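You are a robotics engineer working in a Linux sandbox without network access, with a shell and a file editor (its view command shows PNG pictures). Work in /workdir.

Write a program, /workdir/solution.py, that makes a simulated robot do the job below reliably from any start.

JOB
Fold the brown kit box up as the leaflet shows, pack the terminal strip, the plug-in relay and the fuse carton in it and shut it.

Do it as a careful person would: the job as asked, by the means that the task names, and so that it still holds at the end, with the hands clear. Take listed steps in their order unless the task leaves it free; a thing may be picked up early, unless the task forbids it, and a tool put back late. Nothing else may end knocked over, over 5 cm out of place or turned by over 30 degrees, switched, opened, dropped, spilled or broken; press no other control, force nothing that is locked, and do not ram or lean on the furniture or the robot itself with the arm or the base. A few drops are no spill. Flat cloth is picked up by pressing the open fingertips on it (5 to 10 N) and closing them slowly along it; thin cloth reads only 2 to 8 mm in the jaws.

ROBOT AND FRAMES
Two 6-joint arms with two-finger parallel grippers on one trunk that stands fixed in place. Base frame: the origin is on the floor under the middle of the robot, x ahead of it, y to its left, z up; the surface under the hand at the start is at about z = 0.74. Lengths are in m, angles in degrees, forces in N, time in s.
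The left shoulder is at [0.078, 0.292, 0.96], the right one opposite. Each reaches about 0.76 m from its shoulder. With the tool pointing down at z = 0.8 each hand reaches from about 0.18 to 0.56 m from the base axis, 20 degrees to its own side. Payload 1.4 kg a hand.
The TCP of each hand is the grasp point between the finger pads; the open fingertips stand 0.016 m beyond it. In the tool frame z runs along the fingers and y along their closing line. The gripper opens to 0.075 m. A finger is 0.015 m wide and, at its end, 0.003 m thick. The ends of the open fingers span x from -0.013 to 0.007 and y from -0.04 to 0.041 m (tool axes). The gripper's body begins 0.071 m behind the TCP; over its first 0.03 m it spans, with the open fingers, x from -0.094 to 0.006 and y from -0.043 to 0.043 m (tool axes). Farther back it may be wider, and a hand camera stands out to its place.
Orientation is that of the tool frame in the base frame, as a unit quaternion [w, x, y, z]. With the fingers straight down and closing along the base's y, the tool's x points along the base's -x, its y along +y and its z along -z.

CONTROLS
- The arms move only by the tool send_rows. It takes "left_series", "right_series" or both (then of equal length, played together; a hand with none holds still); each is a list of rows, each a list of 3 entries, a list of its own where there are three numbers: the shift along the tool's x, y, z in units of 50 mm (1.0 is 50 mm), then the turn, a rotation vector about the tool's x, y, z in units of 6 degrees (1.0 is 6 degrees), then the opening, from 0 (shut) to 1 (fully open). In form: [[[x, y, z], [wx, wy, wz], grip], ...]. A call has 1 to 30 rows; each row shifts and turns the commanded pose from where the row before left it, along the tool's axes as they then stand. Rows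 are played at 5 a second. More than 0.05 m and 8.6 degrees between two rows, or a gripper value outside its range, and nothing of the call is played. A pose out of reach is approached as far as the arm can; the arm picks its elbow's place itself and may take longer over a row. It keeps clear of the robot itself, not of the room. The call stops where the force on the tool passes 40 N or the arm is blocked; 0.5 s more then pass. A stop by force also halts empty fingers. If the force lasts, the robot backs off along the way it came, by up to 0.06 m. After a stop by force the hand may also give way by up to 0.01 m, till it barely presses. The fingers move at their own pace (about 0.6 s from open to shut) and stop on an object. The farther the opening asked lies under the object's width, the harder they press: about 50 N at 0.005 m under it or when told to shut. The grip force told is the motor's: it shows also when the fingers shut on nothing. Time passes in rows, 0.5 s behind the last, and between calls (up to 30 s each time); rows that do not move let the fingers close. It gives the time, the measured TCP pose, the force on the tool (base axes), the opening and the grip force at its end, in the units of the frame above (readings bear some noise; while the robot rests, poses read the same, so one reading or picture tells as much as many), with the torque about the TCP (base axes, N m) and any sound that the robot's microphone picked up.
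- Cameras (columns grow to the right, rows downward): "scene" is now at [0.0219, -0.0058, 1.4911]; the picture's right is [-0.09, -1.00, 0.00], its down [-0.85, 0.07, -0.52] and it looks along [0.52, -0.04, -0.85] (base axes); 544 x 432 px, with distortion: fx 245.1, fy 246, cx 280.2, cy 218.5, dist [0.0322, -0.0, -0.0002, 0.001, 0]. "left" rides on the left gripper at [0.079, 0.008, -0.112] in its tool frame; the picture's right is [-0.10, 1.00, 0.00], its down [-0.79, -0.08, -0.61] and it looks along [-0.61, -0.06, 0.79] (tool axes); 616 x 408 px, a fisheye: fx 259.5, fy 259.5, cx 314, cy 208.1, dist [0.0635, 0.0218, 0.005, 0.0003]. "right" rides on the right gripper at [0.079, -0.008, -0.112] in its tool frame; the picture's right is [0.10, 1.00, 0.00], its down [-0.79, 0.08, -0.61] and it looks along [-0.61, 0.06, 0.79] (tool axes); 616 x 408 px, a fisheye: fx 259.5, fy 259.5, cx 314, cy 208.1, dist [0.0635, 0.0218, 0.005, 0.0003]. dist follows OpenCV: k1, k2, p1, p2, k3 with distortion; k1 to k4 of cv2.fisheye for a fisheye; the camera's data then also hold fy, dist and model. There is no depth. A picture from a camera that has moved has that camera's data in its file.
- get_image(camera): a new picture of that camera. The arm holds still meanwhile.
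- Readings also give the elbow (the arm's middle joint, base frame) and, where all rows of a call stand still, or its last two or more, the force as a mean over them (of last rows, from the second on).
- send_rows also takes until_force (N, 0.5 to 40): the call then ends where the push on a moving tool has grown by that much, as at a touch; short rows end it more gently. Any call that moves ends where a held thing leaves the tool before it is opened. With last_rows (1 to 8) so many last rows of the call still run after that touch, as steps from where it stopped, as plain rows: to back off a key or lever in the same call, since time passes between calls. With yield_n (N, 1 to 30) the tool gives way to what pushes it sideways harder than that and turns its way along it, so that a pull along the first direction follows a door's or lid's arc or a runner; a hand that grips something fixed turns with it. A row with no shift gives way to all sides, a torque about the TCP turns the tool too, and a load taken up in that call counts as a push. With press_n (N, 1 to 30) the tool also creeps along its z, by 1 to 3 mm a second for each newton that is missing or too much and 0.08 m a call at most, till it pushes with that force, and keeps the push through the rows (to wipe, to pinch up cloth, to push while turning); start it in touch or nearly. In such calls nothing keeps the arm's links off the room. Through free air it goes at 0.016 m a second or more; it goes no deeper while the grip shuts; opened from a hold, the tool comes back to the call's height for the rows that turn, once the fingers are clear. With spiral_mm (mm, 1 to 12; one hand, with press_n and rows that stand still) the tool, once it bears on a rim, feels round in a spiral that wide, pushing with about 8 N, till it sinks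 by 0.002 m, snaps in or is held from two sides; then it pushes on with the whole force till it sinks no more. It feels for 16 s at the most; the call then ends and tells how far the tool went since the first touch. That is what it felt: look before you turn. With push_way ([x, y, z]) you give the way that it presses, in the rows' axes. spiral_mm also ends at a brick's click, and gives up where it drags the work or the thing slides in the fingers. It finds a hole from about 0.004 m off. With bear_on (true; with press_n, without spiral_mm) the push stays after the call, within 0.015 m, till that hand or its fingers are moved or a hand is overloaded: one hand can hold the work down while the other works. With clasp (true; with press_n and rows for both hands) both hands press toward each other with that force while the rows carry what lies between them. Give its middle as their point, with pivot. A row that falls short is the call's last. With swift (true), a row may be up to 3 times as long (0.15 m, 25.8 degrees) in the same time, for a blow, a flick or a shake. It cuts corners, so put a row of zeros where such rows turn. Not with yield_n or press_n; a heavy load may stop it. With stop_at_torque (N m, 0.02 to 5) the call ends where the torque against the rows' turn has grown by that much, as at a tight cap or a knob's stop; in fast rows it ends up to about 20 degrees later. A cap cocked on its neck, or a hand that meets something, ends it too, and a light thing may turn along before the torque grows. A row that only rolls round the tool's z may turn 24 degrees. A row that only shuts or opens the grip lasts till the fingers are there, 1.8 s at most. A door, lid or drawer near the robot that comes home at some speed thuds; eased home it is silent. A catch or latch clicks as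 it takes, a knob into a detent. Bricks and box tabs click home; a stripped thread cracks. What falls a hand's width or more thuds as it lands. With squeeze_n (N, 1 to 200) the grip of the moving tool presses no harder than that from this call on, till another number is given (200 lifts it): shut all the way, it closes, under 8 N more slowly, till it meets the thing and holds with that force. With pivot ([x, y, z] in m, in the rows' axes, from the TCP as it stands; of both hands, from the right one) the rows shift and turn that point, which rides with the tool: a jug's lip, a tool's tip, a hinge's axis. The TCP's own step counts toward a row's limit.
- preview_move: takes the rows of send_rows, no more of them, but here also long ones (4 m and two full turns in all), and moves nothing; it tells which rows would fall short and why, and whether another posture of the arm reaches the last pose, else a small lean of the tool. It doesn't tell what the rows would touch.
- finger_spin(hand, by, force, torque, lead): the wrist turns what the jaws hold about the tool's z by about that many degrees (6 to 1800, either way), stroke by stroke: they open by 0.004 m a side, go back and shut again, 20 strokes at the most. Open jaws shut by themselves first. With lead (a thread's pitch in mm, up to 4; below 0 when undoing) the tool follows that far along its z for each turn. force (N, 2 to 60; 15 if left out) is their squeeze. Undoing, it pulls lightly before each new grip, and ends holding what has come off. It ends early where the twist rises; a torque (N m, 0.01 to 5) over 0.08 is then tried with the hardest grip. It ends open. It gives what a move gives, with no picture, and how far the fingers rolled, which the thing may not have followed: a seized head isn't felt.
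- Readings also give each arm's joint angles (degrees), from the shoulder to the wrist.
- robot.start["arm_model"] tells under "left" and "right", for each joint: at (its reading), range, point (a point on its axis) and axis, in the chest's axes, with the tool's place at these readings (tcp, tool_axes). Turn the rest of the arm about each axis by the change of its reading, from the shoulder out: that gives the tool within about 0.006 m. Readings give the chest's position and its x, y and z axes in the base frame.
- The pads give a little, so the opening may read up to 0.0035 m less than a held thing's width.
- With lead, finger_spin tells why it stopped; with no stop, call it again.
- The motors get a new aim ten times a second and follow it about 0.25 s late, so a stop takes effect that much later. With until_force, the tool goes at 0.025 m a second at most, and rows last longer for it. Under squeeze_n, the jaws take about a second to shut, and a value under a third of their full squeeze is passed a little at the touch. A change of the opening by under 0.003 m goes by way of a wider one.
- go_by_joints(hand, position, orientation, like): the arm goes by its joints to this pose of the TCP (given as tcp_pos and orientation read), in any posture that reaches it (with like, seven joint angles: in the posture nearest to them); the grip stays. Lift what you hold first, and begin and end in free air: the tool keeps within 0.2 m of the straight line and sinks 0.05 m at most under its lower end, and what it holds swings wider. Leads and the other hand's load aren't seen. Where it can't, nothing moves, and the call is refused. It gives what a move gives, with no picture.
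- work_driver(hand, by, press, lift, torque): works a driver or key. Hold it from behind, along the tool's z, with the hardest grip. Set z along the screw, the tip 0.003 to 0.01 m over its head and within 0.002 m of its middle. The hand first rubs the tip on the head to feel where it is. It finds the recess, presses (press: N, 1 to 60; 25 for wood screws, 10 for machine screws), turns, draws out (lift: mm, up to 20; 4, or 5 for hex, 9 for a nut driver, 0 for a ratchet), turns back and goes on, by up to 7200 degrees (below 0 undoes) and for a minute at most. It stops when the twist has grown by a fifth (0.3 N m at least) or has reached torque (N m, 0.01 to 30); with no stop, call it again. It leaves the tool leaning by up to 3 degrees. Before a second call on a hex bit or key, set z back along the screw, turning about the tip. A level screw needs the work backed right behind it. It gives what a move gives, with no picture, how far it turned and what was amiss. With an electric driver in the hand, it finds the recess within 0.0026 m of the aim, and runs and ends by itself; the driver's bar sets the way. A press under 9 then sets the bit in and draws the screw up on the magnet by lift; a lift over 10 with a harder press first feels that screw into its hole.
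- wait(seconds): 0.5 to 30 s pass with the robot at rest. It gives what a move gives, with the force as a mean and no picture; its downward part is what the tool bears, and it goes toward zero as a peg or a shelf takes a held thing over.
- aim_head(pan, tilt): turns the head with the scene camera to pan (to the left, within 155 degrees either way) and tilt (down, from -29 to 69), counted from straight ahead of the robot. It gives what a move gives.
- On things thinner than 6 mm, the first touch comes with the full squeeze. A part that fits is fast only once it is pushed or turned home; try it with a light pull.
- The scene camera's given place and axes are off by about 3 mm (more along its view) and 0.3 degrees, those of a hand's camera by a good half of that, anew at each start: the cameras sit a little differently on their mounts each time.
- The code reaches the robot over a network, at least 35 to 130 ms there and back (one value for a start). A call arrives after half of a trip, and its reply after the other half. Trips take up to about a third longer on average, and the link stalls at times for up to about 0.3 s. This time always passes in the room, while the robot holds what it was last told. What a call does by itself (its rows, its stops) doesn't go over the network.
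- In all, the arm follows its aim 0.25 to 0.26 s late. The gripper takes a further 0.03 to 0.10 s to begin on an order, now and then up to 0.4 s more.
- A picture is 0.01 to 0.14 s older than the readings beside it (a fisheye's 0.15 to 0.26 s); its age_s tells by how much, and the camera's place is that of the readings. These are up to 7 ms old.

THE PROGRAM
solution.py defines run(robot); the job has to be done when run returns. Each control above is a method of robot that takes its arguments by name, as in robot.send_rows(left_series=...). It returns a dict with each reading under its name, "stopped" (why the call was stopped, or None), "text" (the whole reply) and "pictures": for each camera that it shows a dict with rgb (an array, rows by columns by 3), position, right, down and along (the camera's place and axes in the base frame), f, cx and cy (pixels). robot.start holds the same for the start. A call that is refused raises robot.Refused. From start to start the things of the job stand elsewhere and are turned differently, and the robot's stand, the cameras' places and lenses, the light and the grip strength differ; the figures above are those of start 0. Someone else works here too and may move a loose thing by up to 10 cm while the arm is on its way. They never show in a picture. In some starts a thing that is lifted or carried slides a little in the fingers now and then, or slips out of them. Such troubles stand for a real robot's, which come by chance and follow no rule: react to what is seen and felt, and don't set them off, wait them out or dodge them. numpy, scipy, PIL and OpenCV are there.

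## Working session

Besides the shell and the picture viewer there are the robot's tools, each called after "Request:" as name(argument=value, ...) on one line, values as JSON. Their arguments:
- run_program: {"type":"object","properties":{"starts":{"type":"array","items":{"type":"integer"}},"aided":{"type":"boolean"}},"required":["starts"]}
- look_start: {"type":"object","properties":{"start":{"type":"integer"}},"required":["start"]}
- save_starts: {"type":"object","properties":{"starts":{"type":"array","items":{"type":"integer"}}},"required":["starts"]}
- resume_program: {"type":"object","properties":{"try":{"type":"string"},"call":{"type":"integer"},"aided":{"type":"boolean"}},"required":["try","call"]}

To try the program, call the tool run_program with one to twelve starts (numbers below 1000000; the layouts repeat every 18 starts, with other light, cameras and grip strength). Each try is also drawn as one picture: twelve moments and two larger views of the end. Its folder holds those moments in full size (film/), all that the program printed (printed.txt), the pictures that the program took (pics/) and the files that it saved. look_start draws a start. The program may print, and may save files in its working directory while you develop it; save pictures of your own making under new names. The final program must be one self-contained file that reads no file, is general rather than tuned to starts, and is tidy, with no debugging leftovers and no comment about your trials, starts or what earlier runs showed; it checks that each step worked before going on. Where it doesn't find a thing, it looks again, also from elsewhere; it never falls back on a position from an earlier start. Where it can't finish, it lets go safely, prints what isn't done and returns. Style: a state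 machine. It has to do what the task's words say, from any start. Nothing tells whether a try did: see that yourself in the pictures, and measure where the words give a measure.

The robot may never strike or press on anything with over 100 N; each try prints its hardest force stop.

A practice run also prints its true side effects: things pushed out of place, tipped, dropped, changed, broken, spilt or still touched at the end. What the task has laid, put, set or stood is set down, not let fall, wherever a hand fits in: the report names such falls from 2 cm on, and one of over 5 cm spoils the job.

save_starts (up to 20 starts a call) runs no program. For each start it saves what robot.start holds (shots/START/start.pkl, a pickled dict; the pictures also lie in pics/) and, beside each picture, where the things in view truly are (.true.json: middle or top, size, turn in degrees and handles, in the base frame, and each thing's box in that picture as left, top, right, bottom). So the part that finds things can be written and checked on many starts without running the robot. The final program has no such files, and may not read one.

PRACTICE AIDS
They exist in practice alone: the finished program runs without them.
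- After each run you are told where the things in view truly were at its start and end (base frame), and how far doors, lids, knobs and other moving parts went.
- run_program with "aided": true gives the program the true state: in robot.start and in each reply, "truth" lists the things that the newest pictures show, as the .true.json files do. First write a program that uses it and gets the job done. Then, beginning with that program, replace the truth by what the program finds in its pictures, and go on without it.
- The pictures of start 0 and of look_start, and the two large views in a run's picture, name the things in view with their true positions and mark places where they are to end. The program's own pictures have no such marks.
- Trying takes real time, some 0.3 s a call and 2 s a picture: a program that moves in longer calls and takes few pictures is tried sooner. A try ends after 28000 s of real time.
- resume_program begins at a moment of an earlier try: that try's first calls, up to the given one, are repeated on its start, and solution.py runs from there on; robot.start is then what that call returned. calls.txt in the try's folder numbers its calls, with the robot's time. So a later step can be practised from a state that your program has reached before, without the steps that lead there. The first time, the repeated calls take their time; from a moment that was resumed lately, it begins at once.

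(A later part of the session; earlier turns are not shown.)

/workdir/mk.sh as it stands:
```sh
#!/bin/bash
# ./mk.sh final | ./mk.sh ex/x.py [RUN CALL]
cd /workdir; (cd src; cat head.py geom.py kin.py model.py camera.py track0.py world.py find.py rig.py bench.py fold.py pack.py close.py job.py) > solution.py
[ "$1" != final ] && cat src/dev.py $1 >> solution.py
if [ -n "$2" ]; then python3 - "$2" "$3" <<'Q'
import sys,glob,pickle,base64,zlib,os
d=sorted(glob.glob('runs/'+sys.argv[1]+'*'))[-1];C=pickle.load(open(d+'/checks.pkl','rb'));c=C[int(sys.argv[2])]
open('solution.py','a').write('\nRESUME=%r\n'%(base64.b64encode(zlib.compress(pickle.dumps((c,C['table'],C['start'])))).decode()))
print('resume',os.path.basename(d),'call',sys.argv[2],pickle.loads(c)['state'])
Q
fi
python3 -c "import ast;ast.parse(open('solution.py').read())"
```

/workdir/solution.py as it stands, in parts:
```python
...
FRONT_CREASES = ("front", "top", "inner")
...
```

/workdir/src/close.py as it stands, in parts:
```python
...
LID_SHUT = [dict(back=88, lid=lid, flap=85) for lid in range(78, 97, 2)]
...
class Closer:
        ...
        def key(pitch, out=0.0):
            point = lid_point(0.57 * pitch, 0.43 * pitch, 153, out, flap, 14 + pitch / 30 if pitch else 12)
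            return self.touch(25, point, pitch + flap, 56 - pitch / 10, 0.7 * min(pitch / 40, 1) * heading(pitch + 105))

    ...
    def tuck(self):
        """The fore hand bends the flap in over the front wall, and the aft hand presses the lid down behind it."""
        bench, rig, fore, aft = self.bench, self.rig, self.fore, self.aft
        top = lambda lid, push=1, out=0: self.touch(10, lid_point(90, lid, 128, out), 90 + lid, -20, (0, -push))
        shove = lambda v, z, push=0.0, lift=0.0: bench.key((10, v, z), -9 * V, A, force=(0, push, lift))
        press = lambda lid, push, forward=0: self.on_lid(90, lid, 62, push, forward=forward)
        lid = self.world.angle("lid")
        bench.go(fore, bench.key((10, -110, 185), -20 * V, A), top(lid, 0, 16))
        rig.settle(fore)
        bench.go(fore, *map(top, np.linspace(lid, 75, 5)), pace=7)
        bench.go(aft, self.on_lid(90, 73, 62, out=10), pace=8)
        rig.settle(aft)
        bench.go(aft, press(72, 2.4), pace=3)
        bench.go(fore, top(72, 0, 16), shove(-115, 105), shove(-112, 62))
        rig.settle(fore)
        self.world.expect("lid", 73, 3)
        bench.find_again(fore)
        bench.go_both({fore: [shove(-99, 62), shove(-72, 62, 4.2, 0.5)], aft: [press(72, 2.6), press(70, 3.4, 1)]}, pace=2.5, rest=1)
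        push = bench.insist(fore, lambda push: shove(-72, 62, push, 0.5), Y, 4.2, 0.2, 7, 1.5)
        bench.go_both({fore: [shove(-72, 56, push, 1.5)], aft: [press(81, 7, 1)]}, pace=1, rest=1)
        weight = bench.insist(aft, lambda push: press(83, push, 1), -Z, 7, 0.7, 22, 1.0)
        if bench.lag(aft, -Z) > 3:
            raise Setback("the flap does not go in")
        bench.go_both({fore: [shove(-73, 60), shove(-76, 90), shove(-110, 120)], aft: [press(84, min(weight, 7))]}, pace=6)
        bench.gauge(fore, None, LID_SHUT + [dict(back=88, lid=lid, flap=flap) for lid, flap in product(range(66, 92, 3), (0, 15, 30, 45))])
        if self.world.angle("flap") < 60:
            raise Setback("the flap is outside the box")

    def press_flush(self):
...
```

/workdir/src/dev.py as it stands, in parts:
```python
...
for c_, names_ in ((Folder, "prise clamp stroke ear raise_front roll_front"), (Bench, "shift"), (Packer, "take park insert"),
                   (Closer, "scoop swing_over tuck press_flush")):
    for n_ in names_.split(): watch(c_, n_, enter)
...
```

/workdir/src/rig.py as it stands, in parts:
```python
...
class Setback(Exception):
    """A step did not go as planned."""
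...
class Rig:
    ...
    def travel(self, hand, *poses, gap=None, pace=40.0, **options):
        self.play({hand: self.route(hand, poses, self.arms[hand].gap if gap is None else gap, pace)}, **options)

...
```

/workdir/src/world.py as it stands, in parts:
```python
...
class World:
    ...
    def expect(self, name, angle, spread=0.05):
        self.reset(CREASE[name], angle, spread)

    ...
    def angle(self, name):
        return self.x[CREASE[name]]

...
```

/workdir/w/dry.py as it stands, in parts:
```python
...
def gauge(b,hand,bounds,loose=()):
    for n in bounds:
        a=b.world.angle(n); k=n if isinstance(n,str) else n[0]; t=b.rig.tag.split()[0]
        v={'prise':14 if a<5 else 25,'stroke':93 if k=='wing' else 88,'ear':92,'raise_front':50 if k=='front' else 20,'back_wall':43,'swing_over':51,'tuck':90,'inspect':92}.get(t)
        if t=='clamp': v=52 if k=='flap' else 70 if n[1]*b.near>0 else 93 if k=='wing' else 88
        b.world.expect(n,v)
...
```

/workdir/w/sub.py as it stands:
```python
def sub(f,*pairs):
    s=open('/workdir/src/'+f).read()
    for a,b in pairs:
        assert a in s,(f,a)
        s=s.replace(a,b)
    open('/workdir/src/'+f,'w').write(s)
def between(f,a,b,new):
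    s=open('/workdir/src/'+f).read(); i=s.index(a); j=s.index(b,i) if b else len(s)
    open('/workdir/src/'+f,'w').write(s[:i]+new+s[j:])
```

```bash
cd /workdir && cat src/track0.py src/find.py; cat w/dry.py; ls ex; cat ex/a2.py ex/b1.py; cat w/pr.sh
```

```text
# ---------------------------------------------------------------- edge tracking

def box_points(x, y, z):
    return np.array([(a, b, c) for a in x for b in y for c in z], float)


def hand_parts(gap):
    """Convex parts of a hand in the tool frame."""
    # Cross-sections of a finger: z, x of its back edge, thickness there and at its front edge.
    rings = [(16, -7, 3, 3), (-10, -29, 5, 9), (-32, -53, 6, 17), (-52, -92, 8, 27), (-64, -92, 8, 27)]
    parts = [box_points((-94, 6), (-46, 46), (-84, -64)), box_points((-90, -14), (-30, 30), (-200, -84))]
    for sign in (1, -1):
        corners = np.array([[(x, sign * (gap / 2 + y), z) for x, y in ((x0, 0), (x0, t0), (6, 0), (6, t1))] for z, x0, t0, t1 in rings])
        parts += [corners[i:i + 2].reshape(-1, 3) for i in range(len(rings) - 1)]
    return parts


TRUNK_FRONT, TRUNK_TOP = 150.0, 880.0
TRUNK = box_points((0, TRUNK_FRONT + 8), (-400, 400), (TRUNK_TOP - 100, TRUNK_TOP))
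CAMERA_PARTS = [box_points((66, 104), (-24, 24), (-136, -98)), box_points((-14, 70), (-14, 14), (-120, -106))]


def blot(picture, eye, parts, margin):
    """Mark the pixels covered by convex parts as unusable."""
    for part in parts:
        a, b = np.triu_indices(len(part), 1)
        points = apply(inverse(eye), np.concatenate([part[a] + s * (part[b] - part[a]) for s in (0, 0.33, 0.67, 1)]))
        points = points[points[:, 2] > 0.2 * np.linalg.norm(points, axis=1)]
        if len(points) > 2:
            hull = cv2.convexHull(np.round(picture.pixels(points)).astype(np.int32))
            cv2.fillConvexPoly(picture.usable, hull, 0)
            cv2.polylines(picture.usable, [hull], True, 0, 2 * margin)


def visible_edges(picture, eye, angles):
    """The model's edge points that a camera at `eye` (box frame) should see."""
    frames = panel_frames(angles)
    F = np.array([frames[name] for name in PANELS])[EDGE_PANEL]
    R, normal = F[:, :3, :3], F[:, :3, 2]
    low = np.einsum("nij,nj->ni", R, EDGE_PLACE) + F[:, :3, 3]
    along = np.einsum("nij,nj->ni", R, EDGE_ALONG)
    outward = np.cross(along, normal)
    ray = unit(low - eye[:3, 3])
    facing = -np.sign(np.sum(ray * normal, 1))
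    lit_rim = (np.sum(ray * outward, 1) < 0) & (outward[:, 2] > 0.3)
    height = CARD * ((facing > 0) ^ lit_rim)
    points = low + height[:, None] * normal
    across = unit(np.cross(along, ray))
    across *= np.sign(np.sum(across * outward, 1))[:, None]
    pixel = np.linalg.norm(points - eye[:3, 3], axis=1, keepdims=True) / picture.focal[0]
    own, own_depth, own_face = cast(frames, eye[:3, 3], points - 1.5 * pixel * across)
    other, other_depth, other_face = cast(frames, eye[:3, 3], points + 1.5 * pixel * across)
    far, _, _ = cast(frames, eye[:3, 3], points + 3.0 * pixel * across)
    clear = (own == EDGE_PANEL) & (abs(np.sum(ray * normal, 1)) > 0.1)
    outline = clear & (other < 0) & (far < 0)
    normals = np.array([frames[name][:3, 2] for name in PANELS])
    shade = abs(normals[other][:, 2] * other_face - normal[:, 2] * facing)
    inner = clear & (other >= 0) & (other == far) & (shade > 0.4) & (other_depth > 0.97)
    k = np.flatnonzero(outline | inner)
    return dict(k=k, points=points[k], along=along[k], across=across[k], outline=outline[k], frames=frames,
                darker=np.sign(normal[k, 2] * facing[k] - normals[other[k]][:, 2] * other_face[k]))


def find_edges(picture, eye, edges, reach):
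    """Search across each model edge for the picture's edge: pixel normals, offsets and strengths."""
    back = inverse(eye)
    at = picture.pixels(apply(back, edges["points"]))
    t = unit(picture.pixels(apply(back, edges["points"] + edges["along"])) - at)
    n = np.c_[t[:, 1], -t[:, 0]]
    n *= np.sign(np.sum(n * (picture.pixels(apply(back, edges["points"] + edges["across"])) - at), 1))[:, None]
    s = np.arange(-reach - 1.5, reach + 1.6, 0.5)
    line = at[:, None] + s[None, :, None] * n[:, None]
    colour = picture.sample(line)
    red, brown = colour[..., 0], colour[..., 0] - colour[..., 2]
    value = np.where(edges["outline"][:, None], 0.4 * red + brown, edges["darker"][:, None] * red)
    drop = value[:, :-4] - value[:, 4:]
    seen = picture.sees(line)
    drop[~(seen[:, :-4] & seen[:, 4:])] = 0
    s = s[2:-2]
    best = 1 + np.argmax((drop * np.exp(-0.5 * (s / reach) ** 2))[:, 1:-1], 1)
    rows = np.arange(len(best))
    a, b, c = drop[rows, best - 1], drop[rows, best], drop[rows, best + 1]
    offset = s[best] + 0.5 * np.clip(0.5 * (a - c) / np.minimum(a - 2 * b + c, -1e-6), -1, 1)
    return n, offset, b, picture.sees(at)


class BoxView:
    """A picture of the box from a known place, against which crease angles are tried."""

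    def __init__(self, picture, eye, angles):
        self.picture, self.eye = picture, eye
        red, blue = picture.smooth[..., 0], picture.smooth[..., 2]
        brown = (red - blue) / (red + blue + 10)
        card = np.percentile(np.r_[brown[self.silhouette(panel_frames(angles)) & (picture.usable > 0)], 0.2], 60)
        self.cardlike = picture.usable * np.clip(4 * brown / max(card, 0.12) - 2, -1, 1)

    def silhouette(self, frames):
        mask, back = np.zeros_like(self.picture.usable), inverse(self.eye)
        for name, F in frames.items():
            cv2.fillPoly(mask, [np.round(8 * self.picture.pixels(apply(back @ F, RIMS[name]))).astype(np.int32)], 1, shift=3)
        return mask > 0

    def support(self, angles):
        """How well the picture's edges and its brown area bear out the angles."""
        edges = visible_edges(self.picture, self.eye, angles)
        _, offsets, strengths, seen = find_edges(self.picture, self.eye, edges, 2.0)
        matches = np.clip(strengths / 20, 0, 1) * np.exp(-0.5 * (offsets / 1.2) ** 2)
        return np.sum(matches[seen] - 0.35) + 0.011 * self.cardlike[self.silhouette(edges["frames"])].sum()


# ---------------------------------------------------------------- finding the box, the parts and the free table

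PART_HEIGHT = 21.0
STRIP, RELAY, CARTON = "terminal strip", "plug-in relay", "fuse carton"
PART_SIZE = {STRIP: (90, 28), RELAY: (46, 28), CARTON: (70, 42)}
COLOURED_SIZE = {STRIP: (90, 28), RELAY: (35, 28), CARTON: (70, 42)}
Sighting = namedtuple("Sighting", "place yaw fit")


def rectangle(place, yaw, size):
    return place + np.array([(1, 1), (-1, 1), (-1, -1), (1, -1)]) * size / 2 @ [heading(yaw), heading(yaw + 90)]


def hull(points):
    return cv2.convexHull(np.asarray(points, np.float32))


class TopView:
    """A picture laid onto a level plane, as a grid with x down its rows and y along them."""

    def __init__(self, picture, eye, height, step, middle=(460, 0), size=(680, 1280)):
        self.eye, self.step, self.height = eye[:3, 3], step, TABLE_Z + height
        self.corner = np.array(middle) - np.array(size) / 2
        self.places = self.corner + step * np.moveaxis(np.indices([int(s / step) for s in size]), 0, -1)
        local = apply(inverse(eye), np.dstack([self.places, np.full(self.places.shape[:2], self.height)]))
        pixels = picture.pixels(local)
        self.framed = picture.sees(pixels, past_arms=True) & (unit(local)[..., 2] > 0.35)
        self.seen = self.framed & picture.sees(pixels)
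        self.rgb = picture.sample(pixels)
        shares = (self.rgb + 7) / (self.rgb.sum(-1, keepdims=True) + 21)
        grey = self.seen & (np.ptp(shares, axis=-1) < 0.11)
        self.tint = shares - (np.median(shares[grey], 0) if grey.any() else 1 / 3)

    def shadow(self, points):
        """Where points of the room show in the view."""
        return self.eye[:2] + (points[:, :2] - self.eye[:2]) * (self.eye[2] - self.height) / (self.eye[2] - points[:, 2:])

    def brownness(self):
        return np.clip((self.tint[..., 0] - self.tint[..., 2] - 0.1) / 0.05, -1, 1) * self.seen

    def find_box(self, box, angles, turns):
        """Match the box's outline, turned by any of these angles: its place and yaw, and the share that matches."""
        frames, brown, half, best = panel_frames(angles), self.brownness().astype(np.float32), int(370 / self.step), (-1, None)
        outlines = [apply(box @ frames[name], [(u, v, 0) for u, v in PANELS[name][3]]) for name in PANELS]
        yaw = np.degrees(np.arctan2(box[1, 0], box[0, 0]))
        for angle in turns:
            shape = np.zeros((2 * half + 1,) * 2, np.uint8)
            for outline in outlines:
                cells = (self.shadow(apply(about(box[:3, 3], Z, angle), outline)) - box[:2, 3]) / self.step + half
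                cv2.fillPoly(shape, [np.round(cells[:, ::-1]).astype(np.int32)], 1)
            pattern = 2.0 * shape - cv2.dilate(shape, np.ones((9, 9), np.uint8))
            match = cv2.filter2D(brown, -1, pattern / abs(pattern).sum(), borderType=cv2.BORDER_CONSTANT)
            if match.max() > best[0]:
                best = match.max(), [*self.places.reshape(-1, 2)[match.argmax()], yaw + angle]
        return best[1], best[0]

    def blobs(self, name):
        """The places covered by each patch that has a part's colours."""
        r, g, b = np.moveaxis(self.tint, -1, 0)
        seed = self.framed & {STRIP: b - np.maximum(r, g) > 0.07, RELAY: (r - g > 0.08) & (r - g > g - b + 0.045),
                              CARTON: g - np.maximum(r, b) > 0.04}[name]
        patches, count = label(cv2.dilate(seed.astype(np.uint8), np.ones((int(9 / self.step) | 1,) * 2, np.uint8)))
        for i in range(1, count + 1):
            patch = seed & (patches == i)
            if patch.sum() * self.step ** 2 < 90:
                continue
            if name == CARTON:
                near = self.framed & (np.linalg.norm(self.places - self.places[patch].mean(0), axis=-1) < 55)
                white = near & (self.rgb[..., 2] > 0.76 * np.percentile(self.rgb[near, 2], 93))
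                joined = label(cv2.dilate((patch | white).astype(np.uint8), np.ones((3, 3), np.uint8)))[0]
                patch |= white & np.isin(joined, joined[patch])
            yield self.places[patch]

    def find_part(self, name):
        """The best match of a part's outline among the patches of its colour. The view lies at the part's top."""
        best = Sighting(None, 0, 0)
        for places in self.blobs(name):
            outline = hull(places)
            moments = cv2.moments(outline)
            if not moments["m00"]:
                continue
            middle = np.array([moments["m10"], moments["m01"]]) / moments["m00"]
            foot = self.shadow(np.array([[*middle, self.height - PART_HEIGHT]]))[0] - middle
            foot *= 0.3 if name == CARTON else 1
            # One end of the relay is black, so that its coloured faces may show across it alone.
            for yaw, lengthwise in product(range(0, 180, 3), (1, 0) if name == RELAY else (1,)):
                side = foot - (1 - lengthwise) * (foot @ heading(yaw)) * heading(yaw)
                top = rectangle(middle - side / 2, yaw, COLOURED_SIZE[name])
                model = hull(np.vstack([top, top + side]))
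                common = cv2.intersectConvexConvex(outline, model)[0]
                fit = common / (moments["m00"] + cv2.contourArea(model) - common)
                if fit > best.fit:
                    best = Sighting(middle - side / 2, yaw, fit)
        return best


class Table:
    """What the head camera has seen of the table: where it ends, and where the leaflet stands."""

    def __init__(self, view, loose):
        """`loose` marks the cells that the blank and the parts cover."""
        self.places = view.places
        x, y = np.moveaxis(view.places, -1, 0)
        light = view.rgb.sum(-1)
        brown = view.tint[..., 0] - view.tint[..., 2]
        middle = view.seen & ~loose & (abs(x - 420) < 120) & (abs(y) < 450)
        other = (light > 1.6 * np.median(light[middle])) | (brown > np.median(brown[middle]) + 0.045)
        self.barred = cv2.morphologyEx((view.seen & ~loose & other).astype(np.uint8), cv2.MORPH_OPEN, np.ones((3, 3))) > 0
        ahead = abs(y[0]) < 330
        beyond = (self.barred[:, ahead].sum(1) > 0.4 * (view.seen & ~loose)[:, ahead].sum(1) + 5) & (x[:, 0] < 340)
        self.near_edge = x[beyond, 0].max(initial=120) + 30
        self.foot = np.where(self.barred & (x > 480) & (abs(y) < 450), x, 2000).min(0)

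    def room(self, place):
        """How far a place lies from the table's edges and the leaflet."""
        return min(np.linalg.norm(self.places[self.barred] - place, axis=1).min(initial=999) - 15, place[0] - self.near_edge)

    def headroom(self, points):
        """How far points of the room stay in front of the leaning leaflet."""
        foot = np.interp(points[:, 1], self.places[0, :, 1], self.foot)
        return (foot + 0.55 * (points[:, 2] - TABLE_Z) - points[:, 0]).min()


# dry run of the whole job against a stand-in robot: joint room, hand clearance, trunk clearance
import sys,pickle,glob,json
exec(''.join(open(f'/workdir/src/{n}.py').read() for n in 'head geom kin model camera track0 world find rig bench fold pack close job'.split()))
from scipy.spatial import ConvexHull,cKDTree
np.set_printoptions(suppress=True, linewidth=200, precision=1)
src=open('/workdir/w/tools.py').read(); exec(src[src.index('def cloud'):src.index('def draw')])
class DryRig(Rig):
    def __init__(s,st):
        s.world=World(st); s.arms={h:Arm(read_pose(st,h)) for h in HANDS}; s.worst={}; s.tag=''; s.clicks=0; s.held=None; s.reply={'stopped':None}; s.rows=0
    def mark(s,k,v,info):
        k=(s.tag,k)
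        if k not in s.worst or v<s.worst[k][0]: s.worst[k]=(v,info)
    def joints(s,h): return s.world.chains[h].solve(s.arms[h].aim)[0]
    def play(s,paths,rest=0,carrying=False,**o):
        C={h:s.commands(h,p) for h,p in paths.items()}; n=max(map(len,paths.values())); s.rows+=n+rest+3
        for i in range(n):
            for h,p in paths.items():
                a=s.arms[h]; a.aim,a.gap,a.load=p[min(i,len(p)-1)]; a.command=C[h][min(i,len(p)-1)][0]
                ch=s.world.chains[h]; q,r=ch.solve(a.aim); at=apply(inverse(s.world.box())@a.aim,TIP); q2,r2=ch.solve(a.command)
                s.mark('room '+h[0],min(r,r2+2,q[2]-35),(np.round(at),np.round(q)))
                b=apply(a.command,HAND_BALLS[:,:3]); s.mark('body '+h[0],(np.hypot(np.maximum(b[:,0]-150,0),np.maximum(b[:,2]-880,0))-HAND_BALLS[:,3]).min(),np.round(at))
            if i%2==0 or i==n-1:
                L,R=s.arms['left'],s.arms['right']; gl,gr=round(L.gap/15)*15,round(R.gap/15)*15
                if np.linalg.norm(L.aim[:3,3]-R.aim[:3,3])<420: s.mark('hands',min(between(L.aim,gl,R.aim,gr),between(L.command,gl,R.command,gr)),np.round(at))
        if o.get('squeeze_n')==14: s.clicks+=2
    def settle(s,*a,**k): pass
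    def wait(s,t): s.rows+=5*t
    def tool(s,h): return s.arms[h].aim
    def gap(s,h): return s.arms[h].gap or (28 if s.tag.startswith(('take','park','insert')) else 0)
    def report(s):
        for (t,k),(v,i) in s.worst.items():
            if v<{'r':4,'b':8,"h":62}[k[0]]: print('  ',t,k,round(v),i)
NEXT={}
def gauge(b,hand,bounds,loose=()):
    for n in bounds:
        a=b.world.angle(n); k=n if isinstance(n,str) else n[0]; t=b.rig.tag.split()[0]
        v={'prise':14 if a<5 else 25,'stroke':93 if k=='wing' else 88,'ear':92,'raise_front':50 if k=='front' else 20,'back_wall':43,'swing_over':51,'tuck':90,'inspect':92}.get(t)
        if t=='clamp': v=52 if k=='flap' else 70 if n[1]*b.near>0 else 93 if k=='wing' else 88
        b.world.expect(n,v)
Bench.gauge=gauge; Bench.look=Bench.find_again=lambda *a,**k:None
def tagged(cls,n):
    f=getattr(cls,n)
    def g(self,*a,**k):
        self.rig.tag=n+' '+' '.join(str(x) for x in a if isinstance(x,(str,int)))+f' x{self.world.x[0]:.0f}'; return f(self,*a,**k)
    setattr(cls,n,g)
for c,ns in ((Folder,"prise clamp stroke ears ear raise_front roll_front"),(Bench,"shift"),(Packer,"take park insert"),(Closer,"back_wall swing_over tuck press_flush inspect")):
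    for n in ns.split(): tagged(c,n)
def sight(p,hand,name,place,floor=0):
    if p.rig.tag.startswith(('park','insert')):
        T=p.rig.arms[hand].aim; p.parts[name]=Sighting(np.array(place),np.degrees(np.arctan2(T[1,0],T[0,0])),1)
        if p.rig.tag.startswith('park'): print('   parked',name,np.round(place))
    return p.parts[name]
Packer.sight=sight
for s in eval(sys.argv[1]):
    st=pickle.load(open(f'/workdir/shots/{s}/start.pkl','rb')); T={}
    for f in glob.glob(f'/workdir/shots/{s}/pics/*.true.json'):
        for t in json.load(open(f))['things']: T[t['name']]=t
    j=Job.__new__(Job); j.rig=rig=DryRig(st); j.world=w=rig.world; b=T['brown kit box']; w.reset(BOX,[b['centre'][0]*1000,b['centre'][1]*1000,b['yaw']],1)
    parts={n:Sighting(np.array(T[n]['centre'][:2])*1000,T[n]['yaw'],1) for n in PART_SIZE}
    p=Picture(st['pictures']['scene']); w.hide_arms('scene',p,st); view=TopView(p,p.pose,0,5); loose=distance_to_blank(w.box(),view.places)<15
    for q in parts.values(): loose|=np.linalg.norm(view.places-q.place,axis=-1)<65
    j.bench=bench=Bench(rig,Table(view,loose)); j.folder,j.packer,j.closer=Folder(bench),Packer(bench,parts),Closer(bench)
    print(s,w.x[BOX],'outer',bench.outer_x,[np.round(q.place) for q in parts.values()]); rig.tag='survey'; rig.retire(*HANDS)
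    for hand,v in ((bench.fore,-30),(bench.aft,150)):
        for twist,height in ((0,170),(40,110),(-40,110)): rig.travel(hand,rig.vantage(hand,apply(w.box(),(0,v,0))[:2],height,twist))
        rig.retire(hand)
    state='clear'
    try:
        while state!='done':
            if len(sys.argv)>2 and state==sys.argv[2]: bench.take_station(FAR_X); break
            state=getattr(j,state)()
    except Setback as e: print('  SETBACK',state,e)
    rig.report(); print('   time',rig.rows/5)
a1.py
a2.py
b1.py
cur.py
e1.py
e10.py
e11.py
e11b.py
e12.py
e13.py
e14.py
e15.py
e2.py
e3.py
e4.py
e5.py
e6.py
e7.py
e8.py
e9.py
lib1.py
lib2.py
FIX=True
FIX=True
def main(job,state):
    b,f,w=job.bench,job.folder,job.world
    name=("side",-b.near);hand=b.fore
    snap(hand);angle=true_state()[1][name];w.expect(name,angle,.3)
    hinge=Hinge(b,(-SIDE_U,-30),A,b.own[hand],20)
    grip=f.take_edge(hand,hinge,48,angle);print(grip);where("edge",hand);snap(hand)
    peak=30+4.5*grip[1]
    for a in [*np.arange(angle+5,peak,8),peak]:
        b.go(hand,f.bite(hinge,48,grip,a),pace=6);where(f"a{a:.0f}",hand);print('     F',job.rig.reply[hand+'_force'],job.rig.reply[hand+'_gripper_force'],'truth' in job.rig.reply, len(job.rig.reply.get('pictures',[])));snap(hand)
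    job.rig.wait(3)
    b.go(hand,with_gap(f.bite(hinge,48,grip,peak*.63),40),hinge.outer(-50,75,-10,45),pace=9);snap(hand)
#!/bin/bash
for d in $(ls -d /workdir/runs/$1* | sort -V | tail -${2:-1}); do echo "--- $(basename $d)"; cat $d/log.txt | grep -v '^  *\(File "[</]\|[~^]\)' | sed 's/np.float64//g'; done
```

```bash
cd /workdir && python3 - <<'E'
exec(open('w/sub.py').read())
sub('close.py',('''        bench.gauge(fore, None, LID_SHUT + [dict(back=88, lid=lid, flap=flap) for lid, flap in product(range(66, 92, 3), (0, 15, 30, 45))])
        if self.world.angle("flap") < 60:
            raise Setback("the flap is outside the box")
''',''))
s=open('w/dry.py').read()
a=s.index('def gauge(');b=s.index('Bench.gauge=gauge')
s=s[:a]+'''def gauge(b,hand,lookout,*searches):
    if lookout:
        camera = A if lookout.sideways else b.own[hand]
        b.rig.travel(hand, b.key(lookout.tip, lookout.lean * b.own[hand], camera)[0], gap=0)
    t=b.rig.tag.split()[0]
    for g in searches[:1]:
      for n in g[0]:
        a=b.world.angle(n); k=n if isinstance(n,str) else n[0]
        v={'prise':14 if a<5 else 25,'stroke':93 if k=='wing' else 88,'ear':92,'raise_front':50 if k=='front' else 20,'roll_front':FRONT_HOME.get(k),'scoop':43,'swing_over':51,'tuck':90,'press_flush':92}.get(t)
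        if t=='prise' and k in FRONT_CREASES: v=14*(k=='top')
        if t=='clamp': v=52 if k=='flap' else 70 if n[1]*b.near>0 else 93 if k=='wing' else 88
        b.world.expect(n,v)
'''+s[b:]
s=s.replace('"back_wall swing_over tuck press_flush inspect"','"scoop swing_over tuck press_flush"')
open('w/dry.py','w').write(s)
E
time python3 w/dry.py "[0,17,5]"
```

```text
0 [ 431.   54. -157.] outer 430.0 [array([384., 279.]), array([653., 136.]), array([ 504., -406.])]
   parked fuse carton [ 400 -460]
   parked terminal strip [400 360]
   parked plug-in relay [400 480]
   clamp right 40 x331 room r -1 (array([-143.,  220.,   13.]), array([ 24.,  56., 147., -89.,  92., -80.]))
   tuck  x401 hands 62 [25. 23. 71.]
   time 1012.6
17 [ 474. -143.  -25.] outer 435.0 [array([617., 302.]), array([534., 384.]), array([ 627., -397.])]
   parked fuse carton [ 380 -360]
   parked plug-in relay [400 440]
   parked terminal strip [380 540]
   shift  x474 body l -6 [-350.  184.    4.]
   shift  x474 hands 48 [-163.   16.    4.]
   stroke right 48 x442 room r 3 (array([-50., -30.,  12.]), array([ 26.,  72.,  47.,  85.,  62., -66.]))
   clamp left 40 x331 room l -2 (array([143., 220.,  13.]), array([ 24.,  56., 147., -90.,  92., -80.]))
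   tuck  x401 hands 62 [-25.  23.  71.]
   time 1027.2
5 [315.  63. 149.] outer 408.0 [array([550.,  37.]), array([506., 215.]), array([ 416., -265.])]
   parked fuse carton [ 400 -460]
   parked plug-in relay [400 360]
   parked terminal strip [360 460]
   shift  x315 body r 2 [-40. 222.   3.]
   clamp left 48 x334 room l 3 (array([-122.,  -30.,   45.]), array([ 25.,  70.,  38.,  83.,  65., -69.]))
   clamp right 40 x331 room r -1 (array([-143.,  220.,   13.]), array([ 24.,  55., 147., -89.,  92., -80.]))
   tuck  x408 hands 62 [25. 23. 71.]
   time 993.4
real	2m36.604s
user	2m36.260s
sys	0m0.404s
```

```bash
cd /workdir && echo 'FIX=8' > ex/a2.py && ./mk.sh ex/a2.py
```

```text
(no output)
```

Request:
run_program(starts=[18,20,21,23,24,25,27,28,29,30,32,35], aided=true)

```text
start 18: the program ran to its end; ended at 6384 s after 4205 calls; force stops 4, the hardest at 40 N; side effects: none; picture: runs/068_start18/film.png
truly, at the start (base frame, m): brown kit box middle [0.431, 0.054, 0.741], turned -157.0 degrees; terminal strip middle [0.385, 0.279, 0.75], turned -168.0 degrees; brown kit box inside top [0.432, 0.052, 0.743], turned -157.0 degrees; plug-in relay middle [0.653, 0.136, 0.75], turned -153.0 degrees; fuse carton middle [0.504, -0.406, 0.75], turned -38.0 degrees; brown kit box inner wall middle [0.37, 0.202, 0.741], turned to 0.0 degrees (shut 90.0, open 0.0); brown kit box wall top middle [0.38, 0.177, 0.741], turned to -0.0 degrees (shut 90.0, open 0.0); brown kit box right lid wing middle [0.415, -0.18, 0.741], turned to 0.0 degrees (shut 90.0, open 0.0); brown kit box front wall middle [0.391, 0.151, 0.741], turned to -0.0 degrees (shut 90.0, open 0.0); brown kit box right back ear middle [0.365, -0.088, 0.741], turned to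 0.0 degrees (shut 90.0, open 0.0); brown kit box right front ear middle [0.283, 0.108, 0.741], turned to -0.0 degrees (shut 90.0, open 0.0); brown kit box left front ear middle [0.497, 0.197, 0.741], turned to -0.0 degrees (shut 90.0, open 0.0); brown kit box lid middle [0.511, -0.137, 0.741], turned to 0.0 degrees (shut 90.0, open 0.0); brown kit box back wall middle [0.472, -0.044, 0.741], turned to -0.0 degrees (shut 90.0, open 0.0); brown kit box right side middle [0.325, 0.009, 0.741], turned to 0.0 degrees (shut 90.0, open 0.0); brown kit box lid flap middle [0.548, -0.225, 0.741], turned to 0.0 degrees (shut 90.0, open 0.0)
truly, at the end (base frame, m): brown kit box middle [0.381, 0.052, 0.741], turned 171.0 degrees; terminal strip middle [0.406, 0.351, 0.75], turned -170.0 degrees; brown kit box inside top [0.381, 0.051, 0.743], turned 171.0 degrees; plug-in relay middle [0.405, 0.467, 0.75], turned -154.0 degrees; fuse carton middle [0.405, -0.453, 0.75], turned -25.0 degrees; brown kit box lid flap middle [0.337, -0.247, 0.742], turned to 0.2 degrees (shut 90.0, open 0.0); brown kit box wall top middle [0.398, 0.163, 0.783], turned to 18.0 degrees (shut 90.0, open 0.0); brown kit box inner wall middle [0.395, 0.144, 0.798], turned to 79.9 degrees (shut 90.0, open 0.0); brown kit box lid middle [0.351, -0.152, 0.742], turned to -0.1 degrees (shut 90.0, open 0.0); brown kit box right front ear middle [0.33, 0.141, 0.768], turned to 87.2 degrees (shut 90.0, open 0.0); brown kit box right lid wing middle [0.246, -0.139, 0.742], turned to 0.0 degrees (shut 90.0, open 0.0); brown kit box front wall middle [0.396, 0.148, 0.761], turned to 52.6 degrees (shut 90.0, open 0.0); brown kit box left lid wing middle [0.455, -0.17, 0.742], turned to 0.2 degrees (shut 90.0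, open 0.0); brown kit box right side middle [0.289, 0.066, 0.766], turned to 85.3 degrees (shut 90.0, open 0.0); brown kit box left front ear middle [0.456, 0.122, 0.766], turned to 87.4 degrees (shut 90.0, open 0.0); brown kit box back wall middle [0.366, -0.052, 0.742], turned to 0.0 degrees (shut 90.0, open 0.0)
truly, parts that move: brown kit box inner wall turns from 90 (shut) to 0 (open) degrees: 0 at the start, -1.1 to 136.7 on the way, 79.9 at the end; brown kit box wall top turns from 90 (shut) to 0 (open) degrees: -0 at the start, -6 to 60.6 on the way, 18 at the end; brown kit box right lid wing turns from 90 (shut) to 0 (open) degrees: 0 at the start, 0 to 0.3 on the way, 0 at the end; brown kit box front wall turns from 90 (shut) to 0 (open) degrees: -0 at the start, -0.2 to 91.4 on the way, 52.6 at the end; brown kit box right back ear turns from 90 (shut) to 0 (open) degrees: 0 at the start, -17.6 to 158.4 on the way, 90.4 at the end; brown kit box right front ear turns from 90 (shut) to 0 (open) degrees: -0 at the start, -17.7 to 145.9 on the way, 87.2 at the end; brown kit box left front ear turns from 90 (shut) to 0 (open) degrees: -0 at the start, -25.2 to 146.2 on the way, 87.4 at the end; brown kit box lid turns from 90 (shut) to 0 (open) degrees: 0 at the start, -0.4 to 1.9 on the way, -0.1 at the end
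#327 Setback while raising the sides: stopped in row 3 (left hand): the force on the tool passed its limit at 40 N (the readings are from after the stop); the commanded pose is now the measured one
#352 Setback while raising the sides: stopped in row 5 (left hand): the force on the tool passed its limit at 40 N (the readings are from after the stop); the commanded pose is now the measured one
#718 Setback while raising and locking the front wall: stopped in row 2 (left hand): the force on the tool passed its limit at 40 N (the readings are from after the stop); the commanded pose is now the measured one
#1092 Setback while raising and locking the front wall: the front wall does not stay rolled over
#1616 Setback while raising and locking the front wall: the front wall does not stay rolled over
#2394 Setback while raising and locking the front wall: the front wall does not stay rolled over
#3188 Setback while raising and locking the front wall: the front wall does not stay rolled over
#3444 Setback while raising and locking the front wall: stopped in row 5 (left hand): the force on the tool passed its limit at 40 N (the readings are from after the stop); the commanded pose is now the measured one
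#4200 Setback while raising and locking the front wall: the front wall does not stay rolled over
#4205 Not done: raising and locking the front wall; creasing the wings and the flap; raising the back wall; packing the parts; shutting the lid

start 20: the program ran to its end; ended at 1819 s after 1049 calls; force stops 0; side effects: none; picture: runs/068_start20/film.png
truly, at the start (base frame, m): brown kit box middle [0.471, 0.077, 0.741], turned -179.0 degrees; terminal strip middle [0.463, 0.348, 0.75], turned 107.0 degrees; brown kit box inside top [0.471, 0.075, 0.743], turned -179.0 degrees; plug-in relay middle [0.613, 0.302, 0.75], turned -148.0 degrees; fuse carton middle [0.542, -0.301, 0.75], turned 33.0 degrees; brown kit box right back ear middle [0.357, -0.03, 0.741], turned to 0.0 degrees (shut 90.0, open 0.0); brown kit box right lid wing middle [0.368, -0.134, 0.741], turned to 0.0 degrees (shut 90.0, open 0.0); brown kit box right front ear middle [0.355, 0.183, 0.741], turned to -0.0 degrees (shut 90.0, open 0.0); brown kit box right side middle [0.356, 0.076, 0.741], turned to 0.0 degrees (shut 90.0, open 0.0); brown kit box inner wall middle [0.469, 0.237, 0.741], turned to 0.0 degrees (shut 90.0, open 0.0); brown kit box wall top middle [0.47, 0.21, 0.741], turned to -0.0 degrees (shut 90.0, open 0.0); brown kit box front wall middle [0.47, 0.183, 0.741], turned to -0.0 degrees (shut 90.0, open 0.0); brown kit box back wall middle [0.473, -0.029, 0.741], turned to -0.0 degrees (shut 90.0, open 0.0); brown kit box lid middle [0.474, -0.129, 0.741], turned to 0.0 degrees (shut 90.0, open 0.0); brown kit box lid flap middle [0.475, -0.225, 0.741], turned to 0.0 degrees (shut 90.0, open 0.0); brown kit box left front ear middle [0.586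, 0.186, 0.741], turned to -0.0 degrees (shut 90.0, open 0.0)
truly, at the end (base frame, m): brown kit box middle [0.406, 0.055, 0.741], turned 179.0 degrees; brown kit box inside top [0.406, 0.054, 0.743], turned 179.0 degrees; brown kit box wall top middle [0.408, 0.134, 0.79], turned to 83.0 degrees (shut 90.0, open 0.0); brown kit box front wall middle [0.408, 0.137, 0.766], turned to 89.4 degrees (shut 90.0, open 0.0); brown kit box inner wall middle [0.408, 0.13, 0.767], turned to 96.2 degrees (shut 90.0, open 0.0); brown kit box lid flap middle [0.408, 0.126, 0.765], turned to 85.2 degrees (shut 90.0, open 0.0); brown kit box right side middle [0.315, 0.057, 0.766], turned to 89.6 degrees (shut 90.0, open 0.0); brown kit box right lid wing middle [0.321, 0.052, 0.768], turned to 94.9 degrees (shut 90.0, open 0.0); brown kit box lid middle [0.406, 0.048, 0.787], turned to 94.4 degrees (shut 90.0, open 0.0); brown kit box right back ear middle [0.34, -0.022, 0.766], turned to 89.4 degrees (shut 90.0, open 0.0); brown kit box back wall middle [0.405, -0.027, 0.766], turned to 87.5 degrees (shut 90.0, open 0.0)
truly, parts that move: brown kit box right back ear turns from 90 (shut) to 0 (open) degrees: 0 at the start, -34.7 to 157.8 on the way, 89.4 at the end; brown kit box right lid wing turns from 90 (shut) to 0 (open) degrees: 0 at the start, 0 to 159.6 on the way, 94.9 at the end; brown kit box right front ear turns from 90 (shut) to 0 (open) degrees: -0 at the start, -34.8 to 146 on the way, 89.6 at the end; brown kit box right side turns from 90 (shut) to 0 (open) degrees: 0 at the start, 0 to 148.2 on the way, 89.6 at the end; brown kit box inner wall turns from 90 (shut) to 0 (open) degrees: 0 at the start, -1.5 to 103.3 on the way, 96.2 at the end; brown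 kit box wall top turns from 90 (shut) to 0 (open) degrees: -0 at the start, -0 to 97.7 on the way, 83 at the end; brown kit box front wall turns from 90 (shut) to 0 (open) degrees: -0 at the start, -0.1 to 90.5 on the way, 89.4 at the end; brown kit box back wall turns from 90 (shut) to 0 (open) degrees: -0 at the start, -0.6 to 90.6 on the way, 87.5 at the end
#1049 The box is folded, packed and shut.

start 21: the program ran to its end; ended at 2870 s after 1723 calls; force stops 5, the hardest at 40 N; side effects: none; picture: runs/068_start21/film.png
truly, at the start (base frame, m): brown kit box middle [0.358, 0.101, 0.741], turned 148.0 degrees; terminal strip middle [0.518, 0.327, 0.75], turned -160.0 degrees; brown kit box inside top [0.357, 0.099, 0.743], turned 148.0 degrees; plug-in relay middle [0.481, 0.413, 0.75], turned 36.0 degrees; fuse carton middle [0.461, -0.443, 0.75], turned -52.0 degrees; brown kit box lid middle [0.249, -0.074, 0.741], turned to -0.0 degrees (shut 90.0, open 0.0); brown kit box back wall middle [0.302, 0.011, 0.741], turned to -0.0 degrees (shut 90.0, open 0.0); brown kit box left lid wing middle [0.336, -0.132, 0.741], turned to 0.0 degrees (shut 90.0, open 0.0); brown kit box right front ear middle [0.318, 0.253, 0.741], turned to -0.0 degrees (shut 90.0, open 0.0); brown kit box right lid wing middle [0.158, -0.02, 0.741], turned to 0.0 degrees (shut 90.0, open 0.0); brown kit box left back ear middle [0.4, -0.05, 0.741], turned to 0.0 degrees (shut 90.0, open 0.0); brown kit box lid flap middle [0.197, -0.155, 0.741], turned to 0.0 degrees (shut 90.0, open 0.0); brown kit box right back ear middle [0.205, 0.073, 0.741], turned to 0.0 degrees (shut 90.0, open 0.0); brown kit box right side middle [0.26, 0.162, 0.741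], turned to 0.0 degrees (shut 90.0, open 0.0); brown kit box front wall middle [0.415, 0.19, 0.741], turned to -0.0 degrees (shut 90.0, open 0.0); brown kit box wall top middle [0.429, 0.214, 0.741], turned to -0.0 degrees (shut 90.0, open 0.0)
truly, at the end (base frame, m): brown kit box middle [0.376, 0.068, 0.742], turned 177.0 degrees; terminal strip middle [0.362, 0.455, 0.75], turned -153.0 degrees; brown kit box inside top [0.376, 0.066, 0.743], turned 177.0 degrees; plug-in relay middle [0.408, 0.359, 0.75], turned 10.0 degrees; fuse carton middle [0.414, -0.452, 0.75], turned -27.0 degrees; brown kit box lid flap middle [0.358, -0.234, 0.742], turned to 1.4 degrees (shut 90.0, open 0.0); brown kit box wall top middle [0.383, 0.18, 0.783], turned to 25.5 degrees (shut 90.0, open 0.0); brown kit box inner wall middle [0.382, 0.158, 0.795], turned to 80.0 degrees (shut 90.0, open 0.0); brown kit box right front ear middle [0.319, 0.151, 0.766], turned to 87.4 degrees (shut 90.0, open 0.0); brown kit box front wall middle [0.382, 0.164, 0.761], turned to 51.9 degrees (shut 90.0, open 0.0); brown kit box right lid wing middle [0.258, -0.135, 0.742], turned to 0.4 degrees (shut 90.0, open 0.0); brown kit box lid middle [0.364, -0.138, 0.741], turned to 0.1 degrees (shut 90.0, open 0.0); brown kit box left front ear middle [0.444, 0.143, 0.767], turned to 87.0 degrees (shut 90.0, open 0.0); brown kit box left lid wing middle [0.469, -0.148, 0.742], turned to 0.2 degrees (shut 90.0, open 0.0); brown kit box right side middle [0.285, 0.073, 0.766], turned to 90.0 degrees (shut 90.0, open 0.0); brown kit box back wall middle [0.37, -0.038, 0.742], turned to -0.1 degrees (shut 90.0, open 0.0)
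truly, parts that move: brown kit box lid turns from 90 (shut) to 0 (open) degrees: -0 at the start, -0.5 to 2.7 on the way, 0.1 at the end; brown kit box back wall turns from 90 (shut) to 0 (open) degrees: -0 at the start, -1.3 to 2.6 on the way, -0.1 at the end; brown kit box left lid wing turns from 90 (shut) to 0 (open) degrees: 0 at the start, -0.1 to 0.4 on the way, 0.2 at the end; brown kit box right front ear turns from 90 (shut) to 0 (open) degrees: -0 at the start, -44.3 to 146.3 on the way, 87.4 at the end; brown kit box right lid wing turns from 90 (shut) to 0 (open) degrees: 0 at the start, 0 to 0.6 on the way, 0.4 at the end; brown kit box left back ear turns from 90 (shut) to 0 (open) degrees: 0 at the start, -25.2 to 156.5 on the way, 88.3 at the end; brown kit box lid flap turns from 90 (shut) to 0 (open) degrees: 0 at the start, 0 to 1.4 on the way, 1.4 at the end; brown kit box right back ear turns from 90 (shut) to 0 (open) degrees: 0 at the start, -44.2 to 157.9 on the way, 88.8 at the end
#159 Setback while raising the sides: the box is not where it was
#763 Setback while raising and locking the front wall: the box is not where it was
#844 Setback while raising and locking the front wall: stopped in row 5 (left hand): the force on the tool passed its limit at 40 N (the readings are from after the stop); the commanded pose is now the measured one
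#852 The right hand is hindered: a pose is out of reach
#911 Setback while raising and locking the front wall: stopped in row 2 (left hand): the force on the tool passed its limit at 40 N (the readings are from after the stop); the commanded pose is now the measured one
#1087 Setback while raising and locking the front wall: stopped in row 1 (left hand): the force on the tool passed its limit at 40 N (the readings are from after the stop); the commanded pose is now the measured one
#1095 The right hand is hindered: a pose is out of reach
#1297 Setback while raising and locking the front wall: stopped in row 3 (left hand): the force on the tool passed its limit at 40 N (the readings are from after the stop); the commanded pose is now the measured one
#1676 Setback while raising and locking the front wall: the front wall does not stay rolled over
#1682 The right hand is hindered: a pose is out of reach
#1715 Setback while raising and locking the front wall: stopped in row 5 (left hand): the force on the tool passed its limit at 40 N (the readings are from after the stop); the commanded pose is now the measured one
#1723 Not done: raising and locking the front wall; creasing the wings and the flap; raising the back wall; packing the parts; shutting the lid

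start 23: the program ran to its end; ended at 5059 s after 3254 calls; force stops 4, the hardest at 40 N; side effects: none; picture: runs/068_start23/film.png
truly, at the start (base frame, m): brown kit box middle [0.315, 0.063, 0.741], turned 149.0 degrees; terminal strip middle [0.55, 0.037, 0.75], turned 86.0 degrees; brown kit box inside top [0.314, 0.062, 0.743], turned 149.0 degrees; plug-in relay middle [0.506, 0.215, 0.75], turned 51.0 degrees; fuse carton middle [0.416, -0.265, 0.75], turned 171.0 degrees; brown kit box right front ear middle [0.271, 0.215, 0.741], turned to -0.0 degrees (shut 90.0, open 0.0); brown kit box front wall middle [0.37, 0.154, 0.741], turned to -0.0 degrees (shut 90.0, open 0.0); brown kit box wall top middle [0.384, 0.177, 0.741], turned to -0.0 degrees (shut 90.0, open 0.0); brown kit box right side middle [0.216, 0.123, 0.741], turned to 0.0 degrees (shut 90.0, open 0.0); brown kit box back wall middle [0.261, -0.028, 0.741], turned to -0.0 degrees (shut 90.0, open 0.0); brown kit box inner wall middle [0.397, 0.2, 0.741], turned to 0.0 degrees (shut 90.0, open 0.0); brown kit box lid middle [0.209, -0.114, 0.741], turned to 0.0 degrees (shut 90.0, open 0.0); brown kit box left back ear middle [0.36, -0.086, 0.741], turned to 0.0 degrees (shut 90.0, open 0.0); brown kit box left lid wing middle [0.298, -0.171, 0.741], turned to 0.0 degrees (shut 90.0, open 0.0); brown kit box right back ear middle [0.162, 0.032, 0.741], turned to 0.0 degrees (shut 90.0, open 0.0); brown kit box right lid wing middle [0.117, -0.062, 0.741], turned to 0.0 degrees (shut 90.0, open 0.0)
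truly, at the end (base frame, m): brown kit box middle [0.419, 0.048, 0.741], turned 176.0 degrees; brown kit box inside top [0.419, 0.046, 0.743], turned 176.0 degrees; brown kit box wall top middle [0.425, 0.126, 0.79], turned to 80.8 degrees (shut 90.0, open 0.0); brown kit box front wall middle [0.426, 0.13, 0.766], turned to 89.5 degrees (shut 90.0, open 0.0); brown kit box inner wall middle [0.425, 0.123, 0.767], turned to 98.2 degrees (shut 90.0, open 0.0); brown kit box lid flap middle [0.425, 0.118, 0.768], turned to 86.5 degrees (shut 90.0, open 0.0); brown kit box right side middle [0.328, 0.055, 0.766], turned to 89.4 degrees (shut 90.0, open 0.0); brown kit box right lid wing middle [0.334, 0.05, 0.77], turned to 94.1 degrees (shut 90.0, open 0.0); brown kit box lid middle [0.419, 0.041, 0.788], turned to 93.2 degrees (shut 90.0, open 0.0); brown kit box right back ear middle [0.349, -0.025, 0.766], turned to 90.9 degrees (shut 90.0, open 0.0)
truly, parts that move: brown kit box right front ear turns from 90 (shut) to 0 (open) degrees: -0 at the start, -28 to 145.7 on the way, 89.6 at the end; brown kit box front wall turns from 90 (shut) to 0 (open) degrees: -0 at the start, -2.2 to 90.5 on the way, 89.5 at the end; brown kit box wall top turns from 90 (shut) to 0 (open) degrees: -0 at the start, -0.1 to 97.3 on the way, 80.8 at the end; brown kit box right side turns from 90 (shut) to 0 (open) degrees: 0 at the start, 0 to 146.8 on the way, 89.4 at the end; brown kit box back wall turns from 90 (shut) to 0 (open) degrees: -0 at the start, -1.2 to 90.6 on the way, 87.5 at the end; brown kit box inner wall turns from 90 (shut) to 0 (open) degrees: 0 at the start, -1.4 to 110.1 on the way, 98.2 at the end; brown kit box lid turns from 90 (shut) to 0 (open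) degrees: 0 at the start, -0.3 to 93.2 on the way, 93.2 at the end; brown kit box left back ear turns from 90 (shut) to 0 (open) degrees: 0 at the start, -27.1 to 150.6 on the way, 89.9 at the end
#398 Setback while raising the sides: stopped in row 3 (left hand): the force on the tool passed its limit at 40 N (the readings are from after the stop); the commanded pose is now the measured one
#527 Setback while raising the sides: stopped in row 3 (left hand): the force on the tool passed its limit at 40 N (the readings are from after the stop); the commanded pose is now the measured one
#635 Setback while raising the sides: stopped in row 3 (left hand): the force on the tool passed its limit at 40 N (the readings are from after the stop); the commanded pose is now the measured one
#661 Setback while raising the sides: stopped in row 3 (left hand): the force on the tool passed its limit at 40 N (the readings are from after the stop); the commanded pose is now the measured one
#1472 Setback while creasing the wings and the flap: a wing does not stay up
#1767 Setback while creasing the wings and the flap: a wing does not stay up
#2533 Setback while creasing the wings and the flap: the box is not where it was
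#2540 The right hand is hindered: a pose is out of reach
#3254 The box is folded, packed and shut.

start 24: the program ran to its end; ended at 1879 s after 1168 calls; force stops 1, the hardest at 40 N; side effects: none; picture: runs/068_start24/film.png
truly, at the start (base frame, m): brown kit box middle [0.375, 0.141, 0.741], turned 149.0 degrees; terminal strip middle [0.419, 0.499, 0.75], turned -38.0 degrees; brown kit box inside top [0.374, 0.139, 0.743], turned 149.0 degrees; plug-in relay middle [0.256, 0.463, 0.75], turned -94.0 degrees; fuse carton middle [0.48, -0.253, 0.75], turned 99.0 degrees; brown kit box right front ear middle [0.333, 0.293, 0.741], turned to -0.0 degrees (shut 90.0, open 0.0); brown kit box inner wall middle [0.459, 0.277, 0.741], turned to 0.0 degrees (shut 90.0, open 0.0); brown kit box wall top middle [0.445, 0.254, 0.741], turned to -0.0 degrees (shut 90.0, open 0.0); brown kit box front wall middle [0.43, 0.231, 0.741], turned to -0.0 degrees (shut 90.0, open 0.0); brown kit box right side middle [0.276, 0.201, 0.741], turned to 0.0 degrees (shut 90.0, open 0.0); brown kit box left front ear middle [0.53, 0.172, 0.741], turned to -0.0 degrees (shut 90.0, open 0.0); brown kit box lid flap middle [0.217, -0.117, 0.741], turned to 0.0 degrees (shut 90.0, open 0.0); brown kit box left lid wing middle [0.356, -0.093, 0.741], turned to 0.0 degrees (shut 90.0, open 0.0); brown kit box right back ear middle [0.222, 0.111, 0.741], turned to 0.0 degrees (shut 90.0, open 0.0); brown kit box left side middle [0.474, 0.08, 0.741], turned to 0.0 degrees (shut 90.0, open 0.0); brown kit box back wall middle [0.32, 0.05, 0.741], turned to -0.0 degrees (shut 90.0, open 0.0)
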